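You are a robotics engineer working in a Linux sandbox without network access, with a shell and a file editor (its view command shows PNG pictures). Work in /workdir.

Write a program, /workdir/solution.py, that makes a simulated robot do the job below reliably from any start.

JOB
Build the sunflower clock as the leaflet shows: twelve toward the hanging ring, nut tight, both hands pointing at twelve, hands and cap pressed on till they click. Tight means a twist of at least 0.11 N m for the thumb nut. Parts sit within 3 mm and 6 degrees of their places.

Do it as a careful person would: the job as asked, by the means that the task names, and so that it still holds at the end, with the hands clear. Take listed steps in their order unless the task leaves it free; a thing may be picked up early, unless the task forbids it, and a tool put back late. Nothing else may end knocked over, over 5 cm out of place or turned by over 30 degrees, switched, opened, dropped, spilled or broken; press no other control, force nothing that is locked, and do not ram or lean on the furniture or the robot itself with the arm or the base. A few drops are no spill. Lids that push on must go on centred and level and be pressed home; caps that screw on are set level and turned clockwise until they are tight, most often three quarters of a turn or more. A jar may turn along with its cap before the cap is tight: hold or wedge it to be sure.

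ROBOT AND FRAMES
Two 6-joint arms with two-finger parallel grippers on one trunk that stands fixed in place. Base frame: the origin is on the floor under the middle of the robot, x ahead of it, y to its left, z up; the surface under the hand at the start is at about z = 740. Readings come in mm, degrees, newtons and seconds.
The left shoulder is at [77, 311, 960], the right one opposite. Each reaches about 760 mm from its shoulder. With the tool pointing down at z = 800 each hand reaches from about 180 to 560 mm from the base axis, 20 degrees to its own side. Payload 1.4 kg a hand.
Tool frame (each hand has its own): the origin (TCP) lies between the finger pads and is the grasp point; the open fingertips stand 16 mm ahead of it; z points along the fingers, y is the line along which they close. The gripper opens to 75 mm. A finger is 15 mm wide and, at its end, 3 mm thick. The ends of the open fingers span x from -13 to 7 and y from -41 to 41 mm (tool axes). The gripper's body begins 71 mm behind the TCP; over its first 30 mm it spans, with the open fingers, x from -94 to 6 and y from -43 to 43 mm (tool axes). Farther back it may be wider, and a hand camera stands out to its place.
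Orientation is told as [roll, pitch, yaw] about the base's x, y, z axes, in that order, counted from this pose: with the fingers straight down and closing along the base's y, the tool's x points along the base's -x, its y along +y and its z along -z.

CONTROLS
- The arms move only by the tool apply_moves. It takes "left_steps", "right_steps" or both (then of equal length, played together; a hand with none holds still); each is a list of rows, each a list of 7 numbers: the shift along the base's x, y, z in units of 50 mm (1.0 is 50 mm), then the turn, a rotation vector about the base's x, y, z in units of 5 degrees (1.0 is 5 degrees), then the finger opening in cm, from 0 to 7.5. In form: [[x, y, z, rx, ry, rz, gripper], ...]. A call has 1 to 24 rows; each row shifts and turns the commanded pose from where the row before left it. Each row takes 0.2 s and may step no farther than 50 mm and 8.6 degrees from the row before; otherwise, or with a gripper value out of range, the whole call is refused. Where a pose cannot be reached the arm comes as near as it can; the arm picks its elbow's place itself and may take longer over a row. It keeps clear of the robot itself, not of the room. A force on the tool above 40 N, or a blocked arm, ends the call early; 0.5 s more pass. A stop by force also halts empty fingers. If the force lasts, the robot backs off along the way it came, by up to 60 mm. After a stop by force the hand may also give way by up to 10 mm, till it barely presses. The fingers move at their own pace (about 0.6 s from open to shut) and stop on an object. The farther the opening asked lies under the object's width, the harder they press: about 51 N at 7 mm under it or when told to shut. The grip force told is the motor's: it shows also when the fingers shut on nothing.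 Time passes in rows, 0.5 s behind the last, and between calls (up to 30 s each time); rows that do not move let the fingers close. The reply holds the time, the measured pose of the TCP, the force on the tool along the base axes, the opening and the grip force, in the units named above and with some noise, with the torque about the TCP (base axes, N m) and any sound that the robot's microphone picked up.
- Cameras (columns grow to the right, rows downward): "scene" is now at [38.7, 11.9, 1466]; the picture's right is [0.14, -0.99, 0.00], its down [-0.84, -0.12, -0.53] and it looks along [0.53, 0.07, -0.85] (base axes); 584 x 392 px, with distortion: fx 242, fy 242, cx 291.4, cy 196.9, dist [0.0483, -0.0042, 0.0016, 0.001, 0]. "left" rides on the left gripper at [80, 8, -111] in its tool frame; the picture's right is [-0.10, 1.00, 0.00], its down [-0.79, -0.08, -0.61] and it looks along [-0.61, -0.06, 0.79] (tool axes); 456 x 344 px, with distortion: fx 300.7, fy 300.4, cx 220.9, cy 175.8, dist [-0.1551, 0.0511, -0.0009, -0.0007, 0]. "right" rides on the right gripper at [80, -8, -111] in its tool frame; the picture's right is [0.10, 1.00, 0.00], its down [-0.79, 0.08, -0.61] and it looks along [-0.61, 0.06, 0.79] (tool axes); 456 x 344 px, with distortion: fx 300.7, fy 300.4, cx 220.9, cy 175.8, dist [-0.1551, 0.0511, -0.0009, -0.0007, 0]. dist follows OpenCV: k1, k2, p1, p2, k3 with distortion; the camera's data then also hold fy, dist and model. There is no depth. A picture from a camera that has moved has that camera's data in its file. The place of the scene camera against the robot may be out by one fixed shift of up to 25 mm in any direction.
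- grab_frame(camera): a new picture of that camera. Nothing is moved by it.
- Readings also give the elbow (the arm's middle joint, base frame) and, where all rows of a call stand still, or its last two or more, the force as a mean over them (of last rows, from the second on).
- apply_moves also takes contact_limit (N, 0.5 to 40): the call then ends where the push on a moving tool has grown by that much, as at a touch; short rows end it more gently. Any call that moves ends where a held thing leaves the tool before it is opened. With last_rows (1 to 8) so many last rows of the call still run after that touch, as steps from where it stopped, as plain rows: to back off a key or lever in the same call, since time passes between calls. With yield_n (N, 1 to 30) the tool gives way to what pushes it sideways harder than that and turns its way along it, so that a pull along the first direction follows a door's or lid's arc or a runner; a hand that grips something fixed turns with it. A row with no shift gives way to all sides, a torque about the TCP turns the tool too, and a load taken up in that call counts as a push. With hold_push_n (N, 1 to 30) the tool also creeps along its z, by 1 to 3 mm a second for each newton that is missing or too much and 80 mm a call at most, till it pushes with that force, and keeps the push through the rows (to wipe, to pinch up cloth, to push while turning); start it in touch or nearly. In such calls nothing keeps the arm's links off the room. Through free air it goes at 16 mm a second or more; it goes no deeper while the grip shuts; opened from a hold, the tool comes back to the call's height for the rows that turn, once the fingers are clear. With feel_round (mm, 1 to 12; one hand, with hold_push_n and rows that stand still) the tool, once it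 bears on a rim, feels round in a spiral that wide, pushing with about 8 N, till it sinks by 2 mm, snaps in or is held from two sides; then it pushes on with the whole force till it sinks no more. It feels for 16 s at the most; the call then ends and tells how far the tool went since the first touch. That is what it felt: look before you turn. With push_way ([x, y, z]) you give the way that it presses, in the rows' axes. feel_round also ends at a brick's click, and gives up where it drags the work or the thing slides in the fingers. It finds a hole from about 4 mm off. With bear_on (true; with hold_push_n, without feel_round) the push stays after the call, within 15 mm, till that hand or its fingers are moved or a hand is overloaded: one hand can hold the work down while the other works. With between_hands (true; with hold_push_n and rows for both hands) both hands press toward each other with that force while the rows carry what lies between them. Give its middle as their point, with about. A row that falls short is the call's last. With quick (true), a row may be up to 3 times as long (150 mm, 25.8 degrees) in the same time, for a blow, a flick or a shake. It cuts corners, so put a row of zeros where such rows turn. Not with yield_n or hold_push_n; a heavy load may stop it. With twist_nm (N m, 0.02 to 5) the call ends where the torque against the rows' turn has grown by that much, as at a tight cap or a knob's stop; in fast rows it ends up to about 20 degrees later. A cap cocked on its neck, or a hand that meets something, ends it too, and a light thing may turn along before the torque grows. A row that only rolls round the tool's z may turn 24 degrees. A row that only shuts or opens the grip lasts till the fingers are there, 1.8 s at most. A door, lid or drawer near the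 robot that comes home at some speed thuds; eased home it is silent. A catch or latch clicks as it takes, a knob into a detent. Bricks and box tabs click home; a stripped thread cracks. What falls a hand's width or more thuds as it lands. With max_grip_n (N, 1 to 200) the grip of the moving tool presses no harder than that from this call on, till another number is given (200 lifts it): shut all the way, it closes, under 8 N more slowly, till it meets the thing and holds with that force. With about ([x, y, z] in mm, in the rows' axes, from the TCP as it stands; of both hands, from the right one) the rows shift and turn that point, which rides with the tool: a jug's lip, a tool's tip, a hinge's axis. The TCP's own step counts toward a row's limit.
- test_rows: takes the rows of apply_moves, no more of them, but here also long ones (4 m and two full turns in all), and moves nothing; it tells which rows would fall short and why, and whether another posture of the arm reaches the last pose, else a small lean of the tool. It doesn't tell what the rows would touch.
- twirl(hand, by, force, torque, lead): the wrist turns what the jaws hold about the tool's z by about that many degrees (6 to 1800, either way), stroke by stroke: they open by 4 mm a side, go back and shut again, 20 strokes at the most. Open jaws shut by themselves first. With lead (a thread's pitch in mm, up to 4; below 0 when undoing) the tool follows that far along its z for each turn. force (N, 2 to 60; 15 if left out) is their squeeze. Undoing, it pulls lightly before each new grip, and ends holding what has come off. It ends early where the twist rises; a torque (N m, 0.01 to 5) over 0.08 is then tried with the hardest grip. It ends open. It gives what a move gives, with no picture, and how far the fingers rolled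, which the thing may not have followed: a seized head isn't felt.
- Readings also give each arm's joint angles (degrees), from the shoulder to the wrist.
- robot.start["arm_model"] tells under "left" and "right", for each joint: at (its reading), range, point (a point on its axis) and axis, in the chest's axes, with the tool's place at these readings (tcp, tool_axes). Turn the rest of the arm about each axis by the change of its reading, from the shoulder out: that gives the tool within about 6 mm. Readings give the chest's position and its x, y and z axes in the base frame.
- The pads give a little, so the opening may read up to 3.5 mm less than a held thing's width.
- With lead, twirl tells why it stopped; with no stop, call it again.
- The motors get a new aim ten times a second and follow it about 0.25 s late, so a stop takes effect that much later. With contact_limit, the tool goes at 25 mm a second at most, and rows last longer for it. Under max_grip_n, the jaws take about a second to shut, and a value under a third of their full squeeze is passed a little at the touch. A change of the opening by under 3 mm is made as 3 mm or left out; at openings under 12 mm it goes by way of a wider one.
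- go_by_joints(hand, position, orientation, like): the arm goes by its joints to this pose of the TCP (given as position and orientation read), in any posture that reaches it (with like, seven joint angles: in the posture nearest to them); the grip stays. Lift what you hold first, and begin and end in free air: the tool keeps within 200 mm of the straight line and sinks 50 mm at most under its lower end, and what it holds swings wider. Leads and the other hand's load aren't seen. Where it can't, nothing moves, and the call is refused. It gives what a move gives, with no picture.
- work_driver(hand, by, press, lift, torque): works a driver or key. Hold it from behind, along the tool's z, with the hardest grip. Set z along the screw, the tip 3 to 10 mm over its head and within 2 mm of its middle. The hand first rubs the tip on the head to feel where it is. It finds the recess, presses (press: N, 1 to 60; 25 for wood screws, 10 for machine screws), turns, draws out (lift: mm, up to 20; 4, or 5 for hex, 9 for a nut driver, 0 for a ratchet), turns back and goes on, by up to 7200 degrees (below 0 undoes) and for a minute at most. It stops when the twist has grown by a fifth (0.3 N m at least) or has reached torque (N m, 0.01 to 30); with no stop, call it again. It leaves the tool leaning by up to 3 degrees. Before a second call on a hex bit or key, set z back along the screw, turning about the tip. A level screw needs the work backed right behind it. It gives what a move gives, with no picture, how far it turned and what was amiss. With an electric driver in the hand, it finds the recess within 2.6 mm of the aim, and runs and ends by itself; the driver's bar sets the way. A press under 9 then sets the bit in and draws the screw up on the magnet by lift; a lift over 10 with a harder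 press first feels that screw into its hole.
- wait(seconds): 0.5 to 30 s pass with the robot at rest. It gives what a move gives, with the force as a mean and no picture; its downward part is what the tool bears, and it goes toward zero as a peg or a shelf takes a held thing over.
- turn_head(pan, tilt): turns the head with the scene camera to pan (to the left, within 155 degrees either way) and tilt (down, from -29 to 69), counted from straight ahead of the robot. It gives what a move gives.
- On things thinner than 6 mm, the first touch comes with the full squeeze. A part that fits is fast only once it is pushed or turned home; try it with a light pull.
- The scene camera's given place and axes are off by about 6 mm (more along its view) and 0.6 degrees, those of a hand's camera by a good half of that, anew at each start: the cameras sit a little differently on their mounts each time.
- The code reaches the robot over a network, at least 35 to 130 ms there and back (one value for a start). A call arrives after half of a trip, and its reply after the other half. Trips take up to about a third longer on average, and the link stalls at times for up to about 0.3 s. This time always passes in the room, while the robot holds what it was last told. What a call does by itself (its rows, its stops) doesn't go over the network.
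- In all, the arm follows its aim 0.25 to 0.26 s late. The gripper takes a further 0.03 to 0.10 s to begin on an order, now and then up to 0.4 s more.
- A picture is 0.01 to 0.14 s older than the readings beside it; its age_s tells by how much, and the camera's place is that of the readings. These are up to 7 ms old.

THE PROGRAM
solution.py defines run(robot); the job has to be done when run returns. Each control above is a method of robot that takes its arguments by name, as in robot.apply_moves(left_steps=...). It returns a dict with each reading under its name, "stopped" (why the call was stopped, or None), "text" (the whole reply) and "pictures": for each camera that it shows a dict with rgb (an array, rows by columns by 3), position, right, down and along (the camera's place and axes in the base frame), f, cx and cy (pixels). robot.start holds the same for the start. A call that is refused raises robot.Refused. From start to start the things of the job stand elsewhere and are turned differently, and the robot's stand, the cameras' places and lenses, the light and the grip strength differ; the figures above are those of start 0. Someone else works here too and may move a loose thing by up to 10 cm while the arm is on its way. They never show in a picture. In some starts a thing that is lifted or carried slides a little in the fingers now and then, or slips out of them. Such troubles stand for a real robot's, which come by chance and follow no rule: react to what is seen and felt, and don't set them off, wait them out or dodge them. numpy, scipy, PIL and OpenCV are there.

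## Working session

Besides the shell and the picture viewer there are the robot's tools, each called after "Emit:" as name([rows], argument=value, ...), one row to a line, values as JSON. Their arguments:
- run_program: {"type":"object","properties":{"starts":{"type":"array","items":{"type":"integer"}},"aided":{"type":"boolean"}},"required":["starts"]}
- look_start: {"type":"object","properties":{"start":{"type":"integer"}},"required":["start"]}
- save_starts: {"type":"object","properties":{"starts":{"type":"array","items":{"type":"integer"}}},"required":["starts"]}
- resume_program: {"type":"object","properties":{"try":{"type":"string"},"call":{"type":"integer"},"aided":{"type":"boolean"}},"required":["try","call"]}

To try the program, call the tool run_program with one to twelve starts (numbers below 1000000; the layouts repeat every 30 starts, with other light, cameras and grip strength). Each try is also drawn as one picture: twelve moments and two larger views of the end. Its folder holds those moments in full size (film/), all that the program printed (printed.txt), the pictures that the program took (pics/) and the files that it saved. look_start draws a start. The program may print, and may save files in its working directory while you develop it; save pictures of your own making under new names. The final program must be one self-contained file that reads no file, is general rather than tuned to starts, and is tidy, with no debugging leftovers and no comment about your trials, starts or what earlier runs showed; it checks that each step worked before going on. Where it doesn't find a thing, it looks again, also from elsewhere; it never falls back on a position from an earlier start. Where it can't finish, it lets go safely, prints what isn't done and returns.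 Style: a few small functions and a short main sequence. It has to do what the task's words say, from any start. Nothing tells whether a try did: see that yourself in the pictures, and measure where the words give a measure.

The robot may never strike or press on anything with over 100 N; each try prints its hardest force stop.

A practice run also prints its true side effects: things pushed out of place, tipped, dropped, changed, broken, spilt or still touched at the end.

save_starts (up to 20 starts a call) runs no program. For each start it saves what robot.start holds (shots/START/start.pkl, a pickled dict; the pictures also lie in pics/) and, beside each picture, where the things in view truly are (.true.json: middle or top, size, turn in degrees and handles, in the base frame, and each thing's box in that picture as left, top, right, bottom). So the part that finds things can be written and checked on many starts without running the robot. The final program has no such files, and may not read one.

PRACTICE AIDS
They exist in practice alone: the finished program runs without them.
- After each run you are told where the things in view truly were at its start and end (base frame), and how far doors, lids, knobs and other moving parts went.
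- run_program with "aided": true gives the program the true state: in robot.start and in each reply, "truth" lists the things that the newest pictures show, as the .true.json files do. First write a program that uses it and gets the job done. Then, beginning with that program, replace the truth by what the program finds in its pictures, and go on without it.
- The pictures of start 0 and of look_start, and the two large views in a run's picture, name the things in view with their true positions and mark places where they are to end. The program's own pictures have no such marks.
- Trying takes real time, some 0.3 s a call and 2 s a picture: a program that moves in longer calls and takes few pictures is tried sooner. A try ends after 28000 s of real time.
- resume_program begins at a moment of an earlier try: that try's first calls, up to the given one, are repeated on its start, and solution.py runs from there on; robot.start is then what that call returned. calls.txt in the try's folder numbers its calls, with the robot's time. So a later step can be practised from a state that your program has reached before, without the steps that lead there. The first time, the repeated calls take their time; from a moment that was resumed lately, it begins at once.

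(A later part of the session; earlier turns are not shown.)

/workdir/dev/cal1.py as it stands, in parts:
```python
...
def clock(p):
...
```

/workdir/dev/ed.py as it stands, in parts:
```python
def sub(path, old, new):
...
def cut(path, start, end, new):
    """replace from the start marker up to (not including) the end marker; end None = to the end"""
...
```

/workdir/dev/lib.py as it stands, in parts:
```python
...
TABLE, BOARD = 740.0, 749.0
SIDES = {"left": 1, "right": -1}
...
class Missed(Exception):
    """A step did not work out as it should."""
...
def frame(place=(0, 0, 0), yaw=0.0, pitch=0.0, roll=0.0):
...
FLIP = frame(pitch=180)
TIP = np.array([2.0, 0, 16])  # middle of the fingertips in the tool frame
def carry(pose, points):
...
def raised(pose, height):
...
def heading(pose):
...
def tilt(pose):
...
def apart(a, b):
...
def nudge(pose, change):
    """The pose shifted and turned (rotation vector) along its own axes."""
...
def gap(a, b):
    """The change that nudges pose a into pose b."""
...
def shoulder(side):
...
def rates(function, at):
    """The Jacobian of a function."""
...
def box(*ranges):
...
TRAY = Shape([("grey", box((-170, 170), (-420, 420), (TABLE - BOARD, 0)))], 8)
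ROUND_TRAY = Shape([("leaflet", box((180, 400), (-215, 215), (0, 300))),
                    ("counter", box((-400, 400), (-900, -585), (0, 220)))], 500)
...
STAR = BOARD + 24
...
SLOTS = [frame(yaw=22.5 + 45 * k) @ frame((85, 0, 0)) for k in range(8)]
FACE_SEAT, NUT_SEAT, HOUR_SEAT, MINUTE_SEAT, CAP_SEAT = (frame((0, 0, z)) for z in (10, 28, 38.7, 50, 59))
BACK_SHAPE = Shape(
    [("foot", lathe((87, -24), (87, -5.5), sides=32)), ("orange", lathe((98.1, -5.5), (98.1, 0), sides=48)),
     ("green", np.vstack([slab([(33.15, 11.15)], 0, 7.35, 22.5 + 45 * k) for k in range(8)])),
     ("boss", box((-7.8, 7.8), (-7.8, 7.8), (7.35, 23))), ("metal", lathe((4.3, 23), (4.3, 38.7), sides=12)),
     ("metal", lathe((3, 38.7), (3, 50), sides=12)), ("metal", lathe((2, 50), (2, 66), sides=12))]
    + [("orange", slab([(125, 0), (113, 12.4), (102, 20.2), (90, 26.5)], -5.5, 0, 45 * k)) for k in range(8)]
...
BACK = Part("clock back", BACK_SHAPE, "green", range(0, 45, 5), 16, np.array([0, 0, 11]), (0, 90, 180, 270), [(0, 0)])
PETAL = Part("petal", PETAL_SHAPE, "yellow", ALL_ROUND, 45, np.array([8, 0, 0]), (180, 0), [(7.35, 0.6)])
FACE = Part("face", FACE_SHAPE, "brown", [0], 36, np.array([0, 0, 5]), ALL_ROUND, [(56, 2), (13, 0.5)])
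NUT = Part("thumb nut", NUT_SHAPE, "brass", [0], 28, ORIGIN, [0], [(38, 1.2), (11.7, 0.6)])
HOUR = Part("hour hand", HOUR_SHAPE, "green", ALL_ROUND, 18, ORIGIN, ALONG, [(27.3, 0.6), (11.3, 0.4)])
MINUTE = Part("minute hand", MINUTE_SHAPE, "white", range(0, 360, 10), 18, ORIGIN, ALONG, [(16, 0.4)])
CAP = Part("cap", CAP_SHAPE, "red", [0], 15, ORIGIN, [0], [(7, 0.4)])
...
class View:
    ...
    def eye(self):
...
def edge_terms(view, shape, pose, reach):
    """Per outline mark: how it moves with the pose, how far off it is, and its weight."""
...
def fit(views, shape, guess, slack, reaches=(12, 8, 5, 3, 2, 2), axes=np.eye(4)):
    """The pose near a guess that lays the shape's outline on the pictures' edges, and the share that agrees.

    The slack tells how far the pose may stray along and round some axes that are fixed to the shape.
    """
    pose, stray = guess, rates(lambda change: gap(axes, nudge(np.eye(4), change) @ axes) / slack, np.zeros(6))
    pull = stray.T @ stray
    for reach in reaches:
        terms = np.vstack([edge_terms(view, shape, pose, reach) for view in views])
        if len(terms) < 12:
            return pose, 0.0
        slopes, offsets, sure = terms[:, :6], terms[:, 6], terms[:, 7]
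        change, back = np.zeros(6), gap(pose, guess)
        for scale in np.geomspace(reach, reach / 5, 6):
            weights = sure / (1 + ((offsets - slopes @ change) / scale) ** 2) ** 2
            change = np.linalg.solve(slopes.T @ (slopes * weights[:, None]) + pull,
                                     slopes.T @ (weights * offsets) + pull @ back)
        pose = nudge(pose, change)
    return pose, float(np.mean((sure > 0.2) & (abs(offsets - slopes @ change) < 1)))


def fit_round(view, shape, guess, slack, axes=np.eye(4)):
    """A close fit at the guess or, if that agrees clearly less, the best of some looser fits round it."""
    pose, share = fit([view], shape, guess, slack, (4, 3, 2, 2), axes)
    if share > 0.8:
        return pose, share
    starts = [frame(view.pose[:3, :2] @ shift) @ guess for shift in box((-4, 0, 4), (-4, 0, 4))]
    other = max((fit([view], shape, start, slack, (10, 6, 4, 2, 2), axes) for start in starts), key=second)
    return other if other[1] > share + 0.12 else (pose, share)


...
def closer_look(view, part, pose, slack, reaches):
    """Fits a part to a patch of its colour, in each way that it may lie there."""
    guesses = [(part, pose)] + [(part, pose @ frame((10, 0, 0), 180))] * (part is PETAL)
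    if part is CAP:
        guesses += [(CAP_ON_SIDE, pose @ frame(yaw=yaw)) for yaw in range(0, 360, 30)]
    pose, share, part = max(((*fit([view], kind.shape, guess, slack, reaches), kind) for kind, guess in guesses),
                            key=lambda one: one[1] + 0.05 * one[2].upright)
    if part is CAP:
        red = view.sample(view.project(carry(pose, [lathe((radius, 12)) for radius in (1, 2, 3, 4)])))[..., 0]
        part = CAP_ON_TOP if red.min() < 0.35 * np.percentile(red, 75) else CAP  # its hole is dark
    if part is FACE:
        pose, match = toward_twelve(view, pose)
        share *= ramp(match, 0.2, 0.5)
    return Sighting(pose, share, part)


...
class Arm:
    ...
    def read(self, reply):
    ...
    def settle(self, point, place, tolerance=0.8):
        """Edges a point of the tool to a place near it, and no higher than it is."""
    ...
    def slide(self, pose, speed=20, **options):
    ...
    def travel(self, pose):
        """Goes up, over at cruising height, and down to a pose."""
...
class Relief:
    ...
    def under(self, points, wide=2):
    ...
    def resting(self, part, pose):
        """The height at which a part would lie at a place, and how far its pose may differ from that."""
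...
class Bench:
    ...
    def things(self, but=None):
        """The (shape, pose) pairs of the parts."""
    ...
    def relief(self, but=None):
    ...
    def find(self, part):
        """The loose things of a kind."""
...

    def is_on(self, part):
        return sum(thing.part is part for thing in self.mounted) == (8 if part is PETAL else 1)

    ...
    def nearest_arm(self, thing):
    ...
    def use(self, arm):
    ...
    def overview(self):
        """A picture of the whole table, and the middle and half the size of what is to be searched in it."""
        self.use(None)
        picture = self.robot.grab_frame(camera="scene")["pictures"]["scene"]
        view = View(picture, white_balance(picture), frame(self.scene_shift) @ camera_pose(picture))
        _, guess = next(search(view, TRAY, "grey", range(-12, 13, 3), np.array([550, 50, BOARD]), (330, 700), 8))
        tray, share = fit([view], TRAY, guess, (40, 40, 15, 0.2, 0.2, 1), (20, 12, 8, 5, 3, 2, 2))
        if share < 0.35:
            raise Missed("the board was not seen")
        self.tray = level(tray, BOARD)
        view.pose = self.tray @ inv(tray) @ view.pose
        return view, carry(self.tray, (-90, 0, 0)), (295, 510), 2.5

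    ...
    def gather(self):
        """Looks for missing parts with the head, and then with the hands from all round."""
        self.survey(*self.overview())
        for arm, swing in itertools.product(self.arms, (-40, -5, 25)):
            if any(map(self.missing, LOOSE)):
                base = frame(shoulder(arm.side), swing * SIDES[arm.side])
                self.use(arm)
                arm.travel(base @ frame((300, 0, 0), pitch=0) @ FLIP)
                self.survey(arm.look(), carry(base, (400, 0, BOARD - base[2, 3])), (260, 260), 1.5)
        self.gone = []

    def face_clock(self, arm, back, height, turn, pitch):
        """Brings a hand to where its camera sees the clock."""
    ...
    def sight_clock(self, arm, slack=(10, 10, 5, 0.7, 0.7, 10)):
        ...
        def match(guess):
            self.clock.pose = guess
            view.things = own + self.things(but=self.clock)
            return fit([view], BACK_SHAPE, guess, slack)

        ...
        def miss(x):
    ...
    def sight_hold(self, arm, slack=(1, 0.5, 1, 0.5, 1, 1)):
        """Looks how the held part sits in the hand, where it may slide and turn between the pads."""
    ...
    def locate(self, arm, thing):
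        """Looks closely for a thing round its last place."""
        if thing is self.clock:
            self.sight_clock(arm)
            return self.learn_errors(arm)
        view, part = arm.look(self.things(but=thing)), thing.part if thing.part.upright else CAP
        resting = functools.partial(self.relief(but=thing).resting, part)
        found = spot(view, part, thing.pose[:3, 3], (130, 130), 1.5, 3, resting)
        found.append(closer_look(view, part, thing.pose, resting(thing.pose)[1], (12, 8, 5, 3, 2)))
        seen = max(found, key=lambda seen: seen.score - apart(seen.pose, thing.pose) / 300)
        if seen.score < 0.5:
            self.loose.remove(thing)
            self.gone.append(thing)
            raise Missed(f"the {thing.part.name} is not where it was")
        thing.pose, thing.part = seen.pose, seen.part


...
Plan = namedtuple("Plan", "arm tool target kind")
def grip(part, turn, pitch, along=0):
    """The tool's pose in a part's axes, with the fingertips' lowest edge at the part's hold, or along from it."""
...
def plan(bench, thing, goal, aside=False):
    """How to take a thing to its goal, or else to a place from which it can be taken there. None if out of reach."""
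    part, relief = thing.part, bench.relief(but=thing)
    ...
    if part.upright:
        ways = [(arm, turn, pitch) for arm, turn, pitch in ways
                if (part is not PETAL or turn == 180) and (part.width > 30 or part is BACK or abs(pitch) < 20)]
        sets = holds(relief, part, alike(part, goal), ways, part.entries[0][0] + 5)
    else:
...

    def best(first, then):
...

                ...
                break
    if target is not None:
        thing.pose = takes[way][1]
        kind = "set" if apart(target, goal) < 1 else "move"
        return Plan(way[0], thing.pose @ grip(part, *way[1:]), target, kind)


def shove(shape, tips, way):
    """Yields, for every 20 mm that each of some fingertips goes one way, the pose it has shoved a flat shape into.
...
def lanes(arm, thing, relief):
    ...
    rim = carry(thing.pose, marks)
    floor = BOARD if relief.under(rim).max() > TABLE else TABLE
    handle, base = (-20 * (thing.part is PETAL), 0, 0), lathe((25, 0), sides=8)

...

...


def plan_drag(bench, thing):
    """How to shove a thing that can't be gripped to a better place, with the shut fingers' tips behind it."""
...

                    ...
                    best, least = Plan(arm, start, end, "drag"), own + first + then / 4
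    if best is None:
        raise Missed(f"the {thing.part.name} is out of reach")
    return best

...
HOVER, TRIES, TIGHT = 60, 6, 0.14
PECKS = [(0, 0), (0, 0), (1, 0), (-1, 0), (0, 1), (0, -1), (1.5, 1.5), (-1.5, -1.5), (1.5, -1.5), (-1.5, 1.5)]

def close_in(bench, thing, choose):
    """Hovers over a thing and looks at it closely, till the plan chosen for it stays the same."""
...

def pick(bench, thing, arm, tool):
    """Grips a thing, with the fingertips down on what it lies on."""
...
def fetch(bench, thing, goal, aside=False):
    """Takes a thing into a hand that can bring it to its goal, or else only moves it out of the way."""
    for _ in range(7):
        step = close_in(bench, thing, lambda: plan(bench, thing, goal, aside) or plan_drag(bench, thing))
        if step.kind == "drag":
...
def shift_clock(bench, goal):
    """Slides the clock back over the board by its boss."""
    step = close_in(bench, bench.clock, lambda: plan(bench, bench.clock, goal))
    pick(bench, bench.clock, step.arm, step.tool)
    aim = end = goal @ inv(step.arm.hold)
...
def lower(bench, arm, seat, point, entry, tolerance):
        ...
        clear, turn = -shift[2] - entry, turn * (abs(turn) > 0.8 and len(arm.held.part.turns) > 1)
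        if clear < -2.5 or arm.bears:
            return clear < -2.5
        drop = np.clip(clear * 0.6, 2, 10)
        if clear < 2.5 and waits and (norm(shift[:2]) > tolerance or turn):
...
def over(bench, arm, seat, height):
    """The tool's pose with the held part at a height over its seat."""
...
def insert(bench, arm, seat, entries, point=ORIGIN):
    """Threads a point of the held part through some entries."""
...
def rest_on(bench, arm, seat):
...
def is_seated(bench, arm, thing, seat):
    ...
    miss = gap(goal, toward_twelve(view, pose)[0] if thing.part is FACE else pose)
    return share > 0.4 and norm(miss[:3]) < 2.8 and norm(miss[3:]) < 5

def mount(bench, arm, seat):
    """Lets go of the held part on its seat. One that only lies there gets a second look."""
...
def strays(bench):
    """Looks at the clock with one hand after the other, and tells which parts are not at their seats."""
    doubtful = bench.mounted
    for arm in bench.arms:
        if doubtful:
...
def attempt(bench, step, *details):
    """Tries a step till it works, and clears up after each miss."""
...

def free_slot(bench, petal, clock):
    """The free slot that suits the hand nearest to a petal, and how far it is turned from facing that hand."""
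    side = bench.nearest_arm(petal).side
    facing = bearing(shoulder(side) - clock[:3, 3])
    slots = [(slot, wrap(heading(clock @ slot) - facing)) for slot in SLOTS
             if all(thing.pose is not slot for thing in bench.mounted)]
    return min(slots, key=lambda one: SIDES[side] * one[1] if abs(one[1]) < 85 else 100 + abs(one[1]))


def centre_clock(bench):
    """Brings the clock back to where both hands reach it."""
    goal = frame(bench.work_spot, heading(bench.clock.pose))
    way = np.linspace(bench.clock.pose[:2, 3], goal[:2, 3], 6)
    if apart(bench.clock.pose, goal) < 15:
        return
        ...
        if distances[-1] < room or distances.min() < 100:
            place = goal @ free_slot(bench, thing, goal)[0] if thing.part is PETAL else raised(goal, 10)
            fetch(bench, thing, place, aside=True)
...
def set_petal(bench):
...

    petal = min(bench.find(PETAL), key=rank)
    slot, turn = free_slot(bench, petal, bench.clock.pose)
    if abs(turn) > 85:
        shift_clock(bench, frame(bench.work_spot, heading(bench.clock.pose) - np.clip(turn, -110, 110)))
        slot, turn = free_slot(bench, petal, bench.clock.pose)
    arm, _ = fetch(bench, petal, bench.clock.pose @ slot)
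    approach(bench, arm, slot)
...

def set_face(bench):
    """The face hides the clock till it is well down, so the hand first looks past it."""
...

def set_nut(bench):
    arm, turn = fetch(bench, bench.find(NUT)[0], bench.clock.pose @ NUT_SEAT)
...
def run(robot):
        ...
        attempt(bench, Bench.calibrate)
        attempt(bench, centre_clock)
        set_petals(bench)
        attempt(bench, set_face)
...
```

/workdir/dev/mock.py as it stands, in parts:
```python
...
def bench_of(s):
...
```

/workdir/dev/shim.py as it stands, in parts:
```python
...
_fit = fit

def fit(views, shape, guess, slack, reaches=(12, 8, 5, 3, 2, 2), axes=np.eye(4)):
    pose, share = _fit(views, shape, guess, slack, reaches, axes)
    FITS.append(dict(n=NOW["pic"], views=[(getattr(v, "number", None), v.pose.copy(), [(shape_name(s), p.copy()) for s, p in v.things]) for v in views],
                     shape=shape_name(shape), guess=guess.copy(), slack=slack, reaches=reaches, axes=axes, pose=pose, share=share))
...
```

View /tmp/a.png

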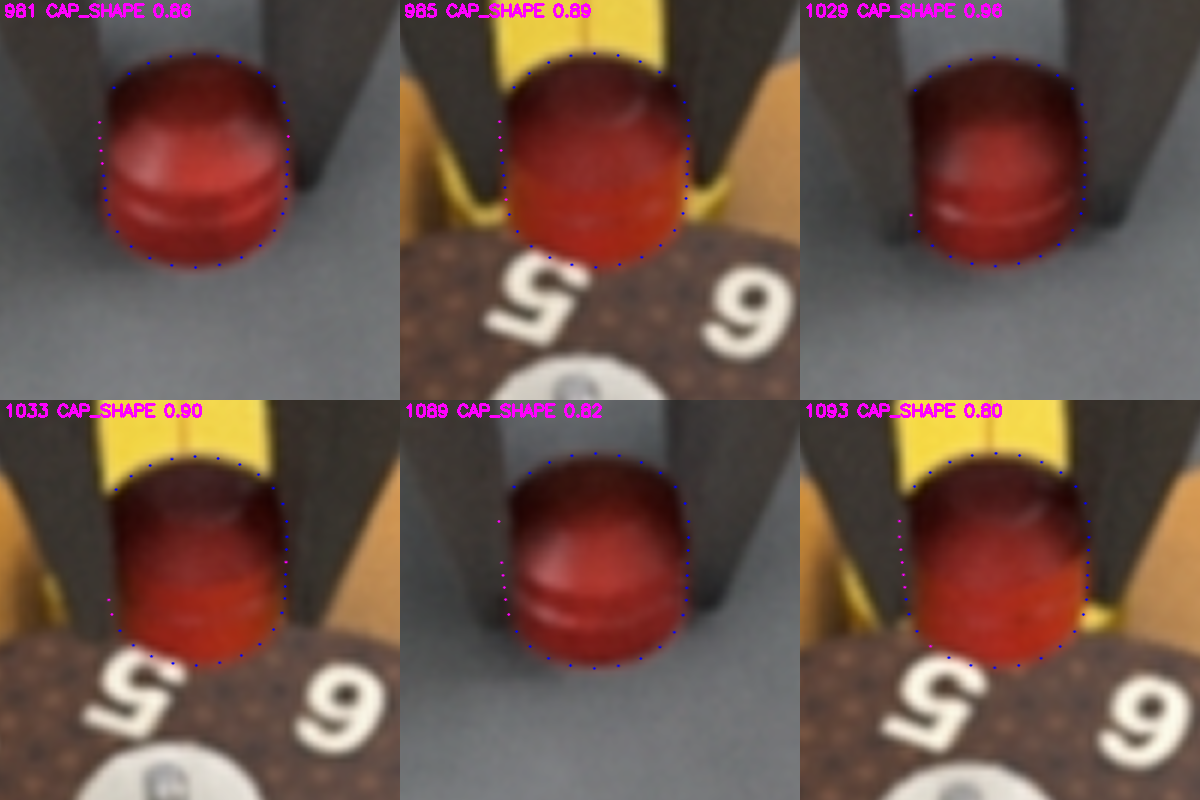

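```bash
cd /workdir/dev && cp -r ../src /tmp/src036 && python3 - <<'E'
from ed import *
# fit: start apart from the prior
sub('c','''def fit(views, shape, guess, slack, reaches=(12, 8, 5, 3, 2, 2), axes=np.eye(4)):''',
'''def fit(view, shape, guess, slack, reaches=(12, 8, 5, 3, 2, 2), axes=np.eye(4), first_step=np.zeros(3)):''')
sub('c','''    pose, stray = guess, rates(lambda change: gap(axes, nudge(np.eye(4), change) @ axes) / slack, np.zeros(6))
    pull = stray.T @ stray
    for reach in reaches:
        terms = np.vstack([edge_terms(view, shape, pose, reach) for view in views])
''','''    stray = rates(lambda change: gap(axes, nudge(np.eye(4), change) @ axes) / slack, np.zeros(6))
    pose, pull = frame(first_step) @ guess, stray.T @ stray
    for reach in reaches:
        terms = edge_terms(view, shape, pose, reach)
''')
sub('c',"lays the shape's outline on the pictures' edges","lays the shape's outline on the picture's edges")
sub('c','''    pose, share = fit([view], shape, guess, slack, (4, 3, 2, 2), axes)''','''    pose, share = fit(view, shape, guess, slack, (4, 3, 2, 2), axes)''')
sub('c','''    starts = [frame(view.pose[:3, :2] @ shift) @ guess for shift in box((-4, 0, 4), (-4, 0, 4))]
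    other = max((fit([view], shape, start, slack, (10, 6, 4, 2, 2), axes) for start in starts), key=second)
''','''    steps = box((-4, 0, 4), (-4, 0, 4)) @ view.pose[:3, :2].T
    other = max((fit(view, shape, guess, slack, (10, 6, 4, 2, 2), axes, step) for step in steps), key=second)
''')
sub('c','fit([view], kind.shape','fit(view, kind.shape')
sub('d','fit([view], shape','fit(view, shape')
sub('e','fit([view], TRAY','fit(view, TRAY')
sub('e','fit([view], BACK_SHAPE','fit(view, BACK_SHAPE')
# wider search
sub('e','return view, carry(self.tray, (-90, 0, 0)), (295, 510), 2.5','return view, carry(self.tray, (-65, 0, 0)), (320, 570), 2.5')
sub('e','''carry(base, (400, 0, BOARD - base[2, 3])), (260, 260), 1.5)''','''carry(base, (470, 0, BOARD - base[2, 3])), (330, 330), 1.8)''')
# locate: also a close fit
sub('e','''        found.append(closer_look(view, part, thing.pose, resting(thing.pose)[1], (12, 8, 5, 3, 2)))
''','''        for reaches in (4, 3, 2, 2), (12, 8, 5, 3, 2):
            found.append(closer_look(view, part, thing.pose, resting(thing.pose)[1], reaches))
''')
# plan
sub('e','''        ways = [(arm, turn, pitch) for arm, turn, pitch in ways
                if (part is not PETAL or turn == 180) and (part.width > 30 or part is BACK or abs(pitch) < 20)]
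''','''        ways = [way for way in ways if part.width > 30 or part is BACK or abs(way[2]) < 20]
''')
sub('e','''or else to a place from which it can be taken there. None if out of reach."""''','''or else to a place from which it can be taken there."""''')
sub('e','''    if target is not None:
        thing.pose = takes[way][1]
        kind = "set" if apart(target, goal) < 1 else "move"
        return Plan(way[0], thing.pose @ grip(part, *way[1:]), target, kind)
''','''    if target is None:
        return plan_drag(bench, thing)
    thing.pose = takes[way][1]
    return Plan(way[0], thing.pose @ grip(part, *way[1:]), target, "set" if apart(target, goal) < 1 else "move")
''')
sub('e','''    floor = BOARD if relief.under(rim).max() > TABLE else TABLE
''','''    floor = BOARD if (rim - marks)[:, 2].max() > (TABLE + BOARD) / 2 + 1 else TABLE
''')
cut('f','def close_in','def pick','''def close_in(bench, thing, goal, aside=False):
    """Hovers over a thing and looks at it closely, till the plan for it holds good."""
    step = plan(bench, thing, goal, aside)
    for tries in range(4):
        pose, part, arm, tool = thing.pose, thing.part, step.arm, step.tool
        bench.use(arm)
        arm.opening = 75
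        arm.travel(frame((*(pose - tool)[:2, 3], 15)) @ tool @ frame((0, 0, -HOVER)))
        bench.locate(arm, thing)
        if tries and thing.part is part and apart(pose, thing.pose) < 8:
            thing.pose = pose
            return step
        step = plan(bench, thing, goal, aside)
        if step.arm is arm and abs(gap(tool, step.tool)).max() < 40:
            return step
    raise Missed(f"no grip on the {thing.part.name} was found")


''')
sub('f','close_in(bench, thing, lambda: plan(bench, thing, goal, aside) or plan_drag(bench, thing))','close_in(bench, thing, goal, aside)')
sub('f','''    step = close_in(bench, bench.clock, lambda: plan(bench, bench.clock, goal))
''','''    step = close_in(bench, bench.clock, goal)
    if step.kind != "set":
        raise Missed("the clock back is out of reach")
''')
sub('f','''        if clear < -2.5 or arm.bears:
            return clear < -2.5
''','''        if norm(shift[:2]) > 20:
            raise Missed("the clock has moved")
        if clear < -2.5 or arm.bears:
            return clear < -2.5
''')
sub('f','''    return share > 0.4 and norm(miss[:3]) < 2.8 and norm(miss[3:]) < 5''','''    return share > 0.4 and norm(miss[:3] + (0.4 * (thing.part is PETAL), 0, 0)) < 2.6 and norm(miss[3:]) < 5''')
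sub('f','''    doubtful = bench.mounted
''','''    doubtful = [thing for thing in bench.mounted if thing.part is not NUT]
''')
cut('f','def free_slot','def centre_clock','''def free_slot(bench, petal, clock):
    """The free slot that lies most to the side of the hand nearest to a petal."""
    side = SIDES[bench.nearest_arm(petal).side]

    def merit(slot):
        room = min(apart(bench.clock.pose @ slot, pose) for _, pose in bench.things(but=petal))
        return min(room, 40), side * (clock @ slot)[1, 3]

    return max((slot for slot in SLOTS if all(thing.pose is not slot for thing in bench.mounted)), key=merit)


''')
sub('f','free_slot(bench, thing, goal)[0]','free_slot(bench, thing, goal)')
sub('f','''    if apart(bench.clock.pose, goal) < 15:''','''    if apart(bench.clock.pose, goal) < 25:''')
sub('f','''    petal = min(bench.find(PETAL), key=rank)
    slot, turn = free_slot(bench, petal, bench.clock.pose)
    if abs(turn) > 85:
        shift_clock(bench, frame(bench.work_spot, heading(bench.clock.pose) - np.clip(turn, -110, 110)))
        slot, turn = free_slot(bench, petal, bench.clock.pose)
''','''    centre_clock(bench)
    petal = min(bench.find(PETAL), key=rank)
    slot = free_slot(bench, petal, bench.clock.pose)
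''')
sub('f','''        attempt(bench, centre_clock)
''','')
cut('f','def set_face','def set_nut','''def slip_over(bench, arm, seat):
    """Lowers the held face over the pin, which it hides, and tells whether it went down."""
    arm.slide(over(bench, arm, seat, 70))
    for height in (62, 52, 42, 32, 25):
        arm.settle(arm.hold[:3, 3], carry(bench.clock.pose @ seat, (0, 0, height)), 1.5)
        if arm.bears:
            return False
    return True


def set_face(bench):
    """The face hides the clock till it is well down, so the hand looks at the pin before it fetches the face."""
    face = bench.find(FACE)[0]
    arm = bench.nearest_arm(face)
    bench.face_clock(arm, 0, STAR + 80, 0, -10)
    bench.locate(arm, bench.clock)
    arm, _ = fetch(bench, face, bench.clock.pose @ FACE_SEAT)
    arm.travel(over(bench, arm, FACE_SEAT, 78))
    bench.sight_hold(arm)
    if not any(slip_over(bench, arm, FACE_SEAT @ frame(3 * np.r_[peck, 0])) for peck in PECKS[1:]):
        raise Missed("the face did not go over the pin")
    insert(bench, arm, FACE_SEAT, FACE.entries[1:])
    rest_on(bench, arm, FACE_SEAT)
    mount(bench, arm, FACE_SEAT)


''')
s=open('shim.py').read()
s=s.replace('''def fit(views, shape, guess, slack, reaches=(12, 8, 5, 3, 2, 2), axes=np.eye(4)):
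    pose, share = _fit(views, shape, guess, slack, reaches, axes)
''','''def fit(view, shape, guess, slack, reaches=(12, 8, 5, 3, 2, 2), axes=np.eye(4), first_step=np.zeros(3)):
    pose, share = _fit(view, shape, guess, slack, reaches, axes, first_step)
    views = [view]
''')
open('shim.py','w').write(s)
E
python3 build.py lib; cat mock.py; cat tsurvey.py | head -60
```

```text
import sys;sys.path.insert(0,'/workdir/dev')
from ts import *
PARTS={'wooden petal':PETAL,'seed face':FACE,'thumb nut':NUT,'end cap':CAP,'hour hand':HOUR,'minute hand':MINUTE}
def bench_of(s):
    class R: start=pickle.load(open(f'/workdir/shots/{s}/start.pkl','rb'))
    b=Bench(R);T=truth(s);seen=[]
    c=[t for t in T if t['name']=='clock back'][0];b.clock.pose=frame((*c['centre'][:2],STAR),c['yaw']+90)@frame((-12,0,0))
    tr=[t for t in T if 'board' in t['name']];b.tray=frame((*tr[0]['centre'][:2],BOARD)) if tr else level(b.clock.pose,BOARD)
    for t in T:
        if t['name'] in PARTS:
            p=PARTS[t['name']];yaw=t['yaw']+(90 if p in(FACE,HOUR,MINUTE) else 0);h=p.shape.points[:,2].max()
            P=frame(t['centre'],yaw)@frame(({HOUR.name:-15.5,MINUTE.name:-25.5}.get(p.name,0),0,-h/2))
            if t.get('tilt',0)>3:
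                r=b.relief();best=None
                for a in range(0,360,15):
                    Q=frame(t['centre'])@frame(yaw=a)@frame(pitch=t['tilt'])@frame(yaw=yaw-a)@frame((0,0,-h/2));m=carry(Q,p.shape.marks[:,:3]);pen=(Relief([(TRAY,b.tray)]).under(m)-m[:,2]).max()
                    if best is None or pen<best[0]: best=pen,Q
                if p is PETAL: P=best[1]
            b.loose.append(Thing(p,P))
    return b
if __name__=='__main__':
  for s in map(int,sys.argv[1:] or range(30)):
    b=bench_of(s);o=[];t0=time.time()
    def do(th,goal,aside=False):
        txt=th.part.name[:3]
        for _ in range(7):
            p=plan(b,th,goal,aside)
            if p is None:
                try: p=plan_drag(b,th)
                except Missed: txt+=f' FAIL{th.pose[:2,3]}';break
                from push_sim import shove
                new=shove(th.part,th.pose,carry(p.tool,TIP),carry(p.target,TIP));new[2,3]=carry(p.target,TIP)[2]
                Dd=lambda q:norm((q-shoulder(p.arm.side))[:2]);a_,b_=carry(p.tool,TIP),carry(p.target,TIP);B=bearing(th.pose[:3,3]-shoulder(p.arm.side))
                txt+=f' [({th.pose[0,3]:.0f},{th.pose[1,3]:.0f})D{Dd(th.pose[:3,3]):.0f}/{wrap(heading(th.pose)-B):.0f} tip{carry(inv(th.pose),a_)[:2].round()} D{Dd(a_):.0f} way{wrap(bearing(b_-a_)-B-180):.0f} len{norm(b_-a_):.0f} >D{Dd(new[:3,3]):.0f}/{wrap(heading(new)-B):.0f}]';p=p._replace(target=new)
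            txt+=f" {p.arm.side[0]}{tilt(p.tool@FLIP):.0f}";th.pose=p.target
            if p.kind=='set' or aside and p.kind=='move': break
        else: txt+=' FAIL'
        o.append(txt)
    def slot_for(th,clock):
        side=min(SIDES,key=lambda s:norm(shoulder(s)-th.pose[:3,3]));az=bearing(clock[:3,3]-shoulder(side))
        free=[S for S in SLOTS if not any(m.pose is S for m in b.mounted)]
        off=[wrap(heading(clock@S)+180-az) for S in free]
        k=min(range(len(free)),key=lambda k:SIDES[side]*off[k] if abs(off[k])<85 else 100+abs(off[k]))
        return free[k],off[k]
    W=frame(b.work_spot,heading(b.clock.pose))
    for th in list(b.loose):
        pts=carry(th.pose,th.part.shape.points)[:,:2]
        if norm(pts-W[:2,3],axis=1).min()<(150 if th.pose[0,3]>280 else 250) or min(norm(pts-w,axis=1).min() for w in np.linspace(b.clock.pose[:2,3],W[:2,3],6))<100:
            do(th,W@slot_for(th,W)[0] if th.part is PETAL else raised(W,10),True);o[-1]='*'+o[-1]
    do(b.clock,W)
    for th in sorted([t for t in b.loose if t.part is PETAL],key=lambda t:norm(t.pose[:3,3]-shoulder('left')) if t.pose[1,3]>10 else 0):
        S,off=slot_for(th,b.clock.pose)
        if abs(off)>85: do(b.clock,b.clock.pose@frame(yaw=-np.clip(off,-110,110)));S,off=slot_for(th,b.clock.pose)
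        do(th,b.clock.pose@S);b.loose.remove(th);th.pose=S;b.mounted.append(th)
    for p,z in((FACE,10),(NUT,28),(HOUR,38.7),(MINUTE,50),(CAP,59)):
        for th in [t for t in b.loose if t.part is p]:
            do(th,raised(b.clock.pose,z+(3 if p is CAP else 0)));b.loose.remove(th);th.pose=frame((0,0,z));b.mounted.append(th)
    print(s,round(time.time()-t0),'|'.join(x for x in o if '[' in x or 'FAIL' in x or len(sys.argv)>1 and 0).replace('pet ','p '),round(heading(b.clock.pose)))
import sys;sys.path.insert(0,'/workdir/dev')
from ts import *
for s in map(int,sys.argv[1:] or range(30)):
    t0=time.time();d=pickle.load(open(f'/workdir/shots/{s}/start.pkl','rb'))
    class R:
        start=d
        def grab_frame(camera): return d
    b=Bench(R);b.use=lambda a:None;T=truth(s)
    try:
        b.clock.pose=b.clock_from_above();b.survey(*b.overview())
    except Missed as e: print(s,e);continue
    c=[t for t in T if t['name']=='clock back'][0];C=frame((*c['centre'][:2],STAR),c['yaw']+90)@frame((-12,0,0))
    sh=C[:3,3]-b.clock.pose[:3,3];o=[f"yaw {wrap(heading(b.clock.pose)-heading(C)):.0f}"]
    left=[t for t in T if t['name'] in NAMES.values() and t['name']!='clock back']
    for th in b.loose:
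        m=[t for t in left if t['name']==NAMES[th.part.name] and norm((th.pose[:3,3]+sh-t['centre'])[:2])<40]
        if not m: o.append('FALSE '+brief(th));continue
        left.remove(m[0])
        e=wrap(heading(th.pose)-m[0]['yaw']-(0 if th.part is PETAL else 90))
        if len(th.part.turns)>1 and abs(e)>12 and th.part.upright: o.append(f'{th.part.name} turned {e:.0f}')
    if len(o)>1 or left or abs(wrap(heading(b.clock.pose)-heading(C)))>3: print(s,*o,*['MISS '+t['name']+str(t['centre']) for t in left],round(time.time()-t0,1),sep=' | ')
```

```bash
cd /workdir/dev && python3 - <<'E'
from ed import *
sub('e','''floor = BOARD if (rim - marks)[:, 2].max() > (TABLE + BOARD) / 2 + 1 else TABLE''','''floor = BOARD if np.percentile((rim - marks)[:, 2], 75) > (TABLE + BOARD) / 2 else TABLE''')
s=open('mock.py').read()
i=s.index("if __name__")
s=s[:i]+'''if __name__=='__main__':
  for s in map(int,sys.argv[1:] or range(30)):
    b=bench_of(s);o=[];t0=time.time()
    def do(th,goal,aside=False):
        txt=th.part.name[:3]
        for _ in range(7):
            try: p=plan(b,th,goal,aside)
            except Missed: txt+=f' FAIL{th.pose[:2,3]}';break
            if p.kind=='drag':
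                from push_sim import shove
                new=shove(th.part,th.pose,carry(p.tool,TIP),carry(p.target,TIP));new[2,3]=carry(p.target,TIP)[2]
                txt+=' D';th.pose=new;continue
            txt+=f" {p.arm.side[0]}{tilt(p.tool@FLIP):.0f}"
            if p.kind=='set' and th.part is PETAL: txt+='>%.0f'%(heading(goal)%360)+('o' if (inv(th.pose)@p.tool)[0,0]<0 else 'i')
            th.pose=p.target
            if p.kind=='set' or aside and p.kind=='move': break
        else: txt+=' FAIL'
        o.append(txt)
    W=frame(b.work_spot,heading(b.clock.pose))
    for th in list(b.loose):
        pts=carry(th.pose,th.part.shape.points)[:,:2]
        if norm(pts-W[:2,3],axis=1).min()<(150 if th.pose[0,3]>280 else 250) or min(norm(pts-w,axis=1).min() for w in np.linspace(b.clock.pose[:2,3],W[:2,3],6))<100:
            do(th,W@free_slot(b,th,W) if th.part is PETAL else raised(W,10),True);o[-1]='*'+o[-1]
    do(b.clock,W)
    for th in sorted([t for t in b.loose if t.part is PETAL],key=lambda t:norm(t.pose[:3,3]-shoulder('left')) if t.pose[1,3]>10 else 0):
        S=free_slot(b,th,b.clock.pose)
        do(th,b.clock.pose@S);b.loose.remove(th);th.pose=S;b.mounted.append(th)
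    for p,z in((FACE,10),(NUT,28),(HOUR,38.7),(MINUTE,50),(CAP,59)):
        for th in [t for t in b.loose if t.part is p]:
            do(th,raised(b.clock.pose,z+(3 if p is CAP else 0)));b.loose.remove(th);th.pose=frame((0,0,z));b.mounted.append(th)
    print(s,round(time.time()-t0),'|'.join(o).replace('pet ',''),round(heading(b.clock.pose)),flush=True)
'''
open('mock.py','w').write(s)
E
python3 build.py lib; (python3 mock.py 0 1 2 3 4 5 6 7 > /tmp/m1.txt 2>&1 &  python3 tsurvey.py > /tmp/m2.txt 2>&1; wait); cat /tmp/m1.txt /tmp/m2.txt
```

```text
0 4 *r10|clo l16|r10 r10>248i|r10>292i|l16 l10>68o|l11 l10>112i|l10>158i|D l16>23o|D l10 l24>338o|l40 l10>202i|fac r24|thu l10|hou r10|min r10|cap l10 0
1 5 *r10|*r10|clo l24|r10>248i|l16 l10>68o|l10>112i|l10>158i|D l24>23o|D l40>338o|D l10>202i|l33 l24>292o|fac r33|thu l10|hou r16|min r16|cap l10 0
2 4 *l10|clo l16|r10>292o|r20 r10>246i|l11 l10>112i|l10>66o|l40 l10>156i|D l24>22o|D l10>202i|D l24>336o|fac r40|thu l10|hou r10|min r10|cap l10 -1
3 3 *l28|*r10|clo l24|r10>248i|l10>68i|r3>112i|l10>158i|l24>23o|D l40>338o|D l10>202o|l40 l24>292o|fac r40|thu l10|hou r16|min r16|cap l10 0
4 6 *l37|*r17|*r10|clo l24|r10>248i|r10>292i|l10>68i|l10>112i|D l10>158i|l40>23o|D l10 l40>338o|D l24 l10>202i|fac r33 r16|thu l10|hou r16|cap l10 0
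5 4 *r10|*l10|clo l24|r10>248i|r10>292i|l10>68o|l10>112i|D l10 l10>158i|l21 l24>23o|D l10 l40>338o|D l33 l10>202i|fac r33|thu l10|hou r16|cap l10 0
6 3 *cap l10|clo l33|r11 r10>248i|r10>292i|l14 l10>68o|l10>112i|D l10 l10>158i|l16 l24>23o|D l10 l40>338o|l40 l10>202i|fac r24|thu l10|hou r16|min r16|cap l10 0
7 3 *l17|*r10|clo l24|l3>248i|r10>292i|l13 l10>68i|l18 l10>112i|l10>158i|D l24>23o|D l10 l40>338o|D l33 l10>202i|fac r33|thu l10|hou r16|min r16|cap l10 0
0 | yaw 1 | MISS wooden petal[447.0, -310.0, 754.0] | MISS minute hand[558.0, -254.0, 753.0] | 5.5
2 | yaw 0 | MISS hour hand[447.0, -226.0, 753.0] | MISS minute hand[567.0, -253.0, 753.0] | 5.3
3 | yaw 0 | petal turned -179 | petal turned 180 | MISS minute hand[581.0, -255.0, 753.0] | 4.7
4 | yaw 0 | MISS seed face[615.0, -130.0, 758.0] | MISS hour hand[461.0, -230.0, 753.0] | 3.8
5 | yaw 0 | MISS seed face[630.0, -135.0, 758.0] | 4.2
7 | yaw 0 | MISS minute hand[581.0, -255.0, 753.0] | 3.7
8 | yaw 0 | MISS wooden petal[487.0, -131.0, 754.0] | 3.5
10 | yaw -0 | MISS wooden petal[425.0, -323.0, 753.0] | MISS minute hand[581.0, -255.0, 753.0] | 3.5
12 | yaw -1 | MISS seed face[630.0, -135.0, 758.0] | MISS hour hand[461.0, -230.0, 753.0] | 3.5
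15 | yaw 1 | MISS wooden petal[474.0, -316.0, 754.0] | MISS minute hand[581.0, -255.0, 753.0] | 3.7
16 | yaw 1 | MISS wooden petal[517.0, -423.0, 752.0] | 4.9
17 | yaw -0 | MISS seed face[625.0, -166.0, 758.0] | 5.0
19 | yaw 0 | MISS wooden petal[493.0, -166.0, 754.0] | MISS seed face[613.0, -184.0, 758.0] | 5.0
20 | yaw 0 | MISS minute hand[581.0, -255.0, 753.0] | 5.1
21 | yaw -0 | MISS minute hand[581.0, -255.0, 753.0] | 4.8
22 | yaw 0 | MISS wooden petal[439.0, -315.0, 753.0] | 4.2
23 | yaw 0 | FALSE minute hand[ 799.7 -117.8  740.6  170.2] | MISS minute hand[581.0, -255.0, 753.0] | 4.1
24 | yaw 0 | MISS seed face[630.0, -135.0, 758.0] | 3.8
25 | yaw 1 | MISS wooden petal[432.0, -315.0, 754.0] | 3.8
26 | yaw 1 | hour hand turned -29 | MISS seed face[608.0, -129.0, 758.0] | 3.8
27 | yaw 0 | MISS wooden petal[421.0, -311.0, 754.0] | 3.8
29 | yaw -0 | MISS minute hand[581.0, -255.0, 753.0] | 3.8
```

```bash
cd /workdir/dev && python3 - <<'E'
from ed import *
sub('f','''    """The free slot that lies most to the side of the hand nearest to a petal."""''','''    """The next free slot for the hand nearest to a petal: each hand works round its own side, from the far end."""''')
sub('f','''        return min(room, 40), side * (clock @ slot)[1, 3]''','''        return min(room, 40), -(side * heading(clock @ slot) % 360)''')
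sub('f','''    goal = frame(bench.work_spot, heading(bench.clock.pose))''','''    goal = frame(bench.work_spot, 45 * round(heading(bench.clock.pose) / 45))''')
sub('b','box((180, 400), (-215, 215), (0, 300))','box((180, 400), (-235, 235), (0, 300))')
sub('e','''            self.loose.remove(thing)
            self.gone.append(thing)
            raise Missed(f"the {thing.part.name} is not where it was")
''','''            self.give_up(thing, "is not where it was")
''')
sub('e','''    def is_on(self, part):''','''    def give_up(self, thing, why):
        """Forgets a thing, so that it will be searched for anew."""
        if thing in self.loose:
            self.loose.remove(thing)
            self.gone.append(thing)
        raise Missed(f"the {thing.part.name} {why}")

    def is_on(self, part):''')
sub('e','''    if best is None:
        raise Missed(f"the {thing.part.name} is out of reach")
    return best''','''    return best or bench.give_up(thing, "is out of reach")''')
E
python3 build.py lib; (python3 mock.py 0 1 2 3 4 5 6 7 8 9 10 11 12 13 14 > /tmp/m1.txt 2>&1 &  python3 mock.py 15 16 17 18 19 20 21 22 23 24 25 26 27 28 29 > /tmp/m2.txt 2>&1; wait); cat /tmp/m1.txt /tmp/m2.txt
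```

```text
0 2 *r10|clo l16|r24>338o|r24>23o|l16 l10>68o|l11 l10>112i|l10>158i|D l10>202o|D l3>248i|l40 l24>292o|fac r24|thu l10|hou r10|min r10|cap l10 0
1 4 *r10|*r10|clo l24|r10 l40>338o|l16 l24>23o|l10>68i|l10>112i|D l10>158i|D l10>202i|D l3>248i|l33 l24>292o|fac r33|thu l10|hou r16|min r16|cap l10 0
2 3 *r10|clo l16|r20 r24>336o|r40>22o|l17 l10>66o|l10>112i|l40 l10>156i|D l10>202o|D l10 l16>246o|D l24>292o|fac r40|thu l10|hou r10|min r10|cap l10 -1
3 3 *r28|*r10|clo l24|l40>338o|l24>23o|l10>68o|l10>112i|l10>158i|D l10>202o|D l16>248o|l40 l24>292o|fac r40|thu l10|hou r16|min r16|cap l10 0
4 5 *l37|*r17|*r10|clo l24|l40>338o|r10>292i|r40>23o|l10>68i|D l10>112i|l33 l10>158i|D l10>202i|D l24>248o|fac r33 r16|thu l10|hou r16|cap l10 0
5 5 *r10|*r10|clo l24|r10 l40>338o|r40>23o|l10>68o|l10>112i|D l10 l10>158i|l21 l10>202i|D l3>248i|D l33 l24>292o|fac r33|thu l10|hou r16|cap l10 0
6 3 *cap l10|clo l33|r11 r24>338o|r10>292i|l14 l24>23o|l10>68i|D l10 l10>112i|l16>158i|D l10>202i|l40 l16>248o|fac r24|thu l10|hou r16|min r16|cap l10 0
7 5 *l17|*r10|clo l24|r24>338o|r10>292i|l15 l24>23o|l18 l10>68i|l10>112i|D l10 l10>158i|D l10>202i|D l33 l16>248o|fac r33|thu l10|hou r16|min r16|cap l10 0
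8 3 *r10|*r10|clo l24|r10 l40>338o|l10 l24>23o|l10>68i|l10>112i|D l10 l10>158i|l24>202i|l40 l16>248o|l40 l24>292o|fac r33|thu l10|hou r16|cap l10 0
9 5 *r8|*r10|clo l24|r10 l40>338o|r40>23o|l10>68o|l10>112i|D l10 l10>158i|D l16>202o|D l3>248i|D l24>292o|fac r33|thu l10|hou r16|min r16|cap l10 0
10 3 *r10|clo l24|l40>338o|r12 r10>292i|l11 l24>23o|l17 l10>68i|D l10 l10>112i|l28 l10>158i|D l10>202i|D l16>248o|fac r24|thu l10|hou r16|min r16|cap l10 0
11 3 *l10|*r10|clo l24|l24>338o|r10>292i|l24>23o|l10 l10>68o|l16>112i|D l10>158i|D l10>202o|D l10 l16>248o|fac r33|thu l10|hou r10|min r16|cap l10 0
12 3 *l3|clo l24|l40>338o|r10>292o|l24>23o|l10>68i|D l10 l10>112i|l33 l10>158i|l40 l10>202i|D l40 l16>248o|fac r33|thu l10|hou r16|cap l10 0
13 3 *r10|clo l24|r10 l40>338o|r10>292i|l17 l24>23o|l10>68o|D l10 l10>112i|l24>158i|D l10>202i|l33 l16>248o|fac r33|thu l10|hou r16|min r16|cap l10 0
14 3 *r11|*r10|*fac r33|clo l16|l24>338o|l24>23o|l10>68i|l3>112i|l3>158i|D l10>202i|l40 l16>248o|D l40 l24>292o|fac l10|thu l16|hou r10|min r16|cap l10 0
15 4 *l15|*fac r24|clo l24|l40>338o|r10>292i|l10 l24>23o|l10>68o|l10>112i|D l10 l10>158i|D l10>202i|D l24>248o|fac l10|thu l10|hou r16|min r16|cap l10 0
16 3 *l28|clo l33|r17 r24>338o|r22 r10>292i|l28 l24>23o|l10>68o|D l10 l10>112i|l16>158i|D l10>202o|D l24>248o|fac r16|thu l10|hou r16|cap l10 0
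17 4 *r10|*r10|clo l24|l40>338o|l10 l24>23o|l10>68o|l10>112i|D l10 l10>158i|l24 l10>202i|D l3>248i|D l16 l24>292o|fac r33 r16|thu l10|hou r16|cap l37 l10 0
18 5 *l17|*r10|clo l16|r24>338o|r10>292i|l8 l24>23o|l10>68o|D l10 l10>112i|l28 l10>158i|D l10>202i|D D l16>248o|fac r33|thu l10|hou r16|cap l10 0
19 3 *r10|clo l24|r18 r24>336o|r10>292i|l10 l24>22o|l10>66i|l24 l10>112i|D l16 l10>156i|D l10>202o|D l40>246o|fac r24|thu l10|hou r10|cap l10 -1
20 5 *r10|*r10|clo l24|l40>338o|l16 l24>23o|l10>68i|l10>112i|D l10 l10>158i|D l10>202i|D l16 l16>248o|D l33 l24>292o|fac r33|thu l10|hou r16|min r16|cap l10 0
21 4 *r11|clo l24|r10 l40>338o|r10>292o|l3 l24>23o|l10>68i|D l10 l10>112i|l24 l10>158i|D l10>202i|D l16 l16>248o|fac r40|thu l10|hou r16|min r16|cap l10 0
22 2 *r9|clo l16|r20 r24>336o|r10>290i|l24>21o|l18 l10>66o|l10>110i|l10>156i|l40 l10>200i|D l24 l10>246o|fac r24|thu l10|hou r10|cap l10 -2
23 5 *r10|*r10|clo l16|l40>338o|l24>24o|l10>68o|l10 l10>114i|D l10>159i|D l10>204i|l33 l16>248o|D l24 l24>294o|fac r40|thu l10|hou r10 r16|min r10 r16|cap l10 -89
24 3 *r8|clo l24|l40>338o|r10>292i|l10 l24>23o|l10>68o|D l10>112i|D l10>158i|l33 l10>202i|l40 l16>248o|fac r33|thu l16|hou r16|cap l10 0
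25 3 *l16|*r10|clo l24|r10 l40>338o|r10>292i|l16 l24>23o|l10>68o|D l10 l10>112i|l16>158i|D l24 l10>202i|D l24>248o|fac r33|thu l10|hou r16|cap l10 0
26 2 *r11|*r10|clo l16|l24>336o|l16>22o|l10>66o|l10>112i|l10>156i|l16>202o|D l3>246i|D l16 l24>292o|fac r24|thu l10|hou r10|cap l10 -1
27 4 *r10|clo l24|l40>338o|r10>292i|l24>23o|l10>68o|D l10>112i|D l10>158i|D l10>202i|D l24>248o|fac r33|thu l10|hou r16|cap l10 0
28 4 *D l10|*r10|clo l16|l24>336o|l16>22o|l10>66o|l10>112i|l10>156i|l3>202i|D l3>246i|D l10 l24>292o|fac r24|thu l10|hou r10|min r10|cap l10 -1
29 3 *l10|*r10|clo l24|l40>338o|r10>294i|l28 l24>24o|l10>69o|l10 l10>114i|D l10>158i|D l10>204i|D D l10 l16>248o|fac r33|thu l10|hou r16|min r16|cap l10 91
```

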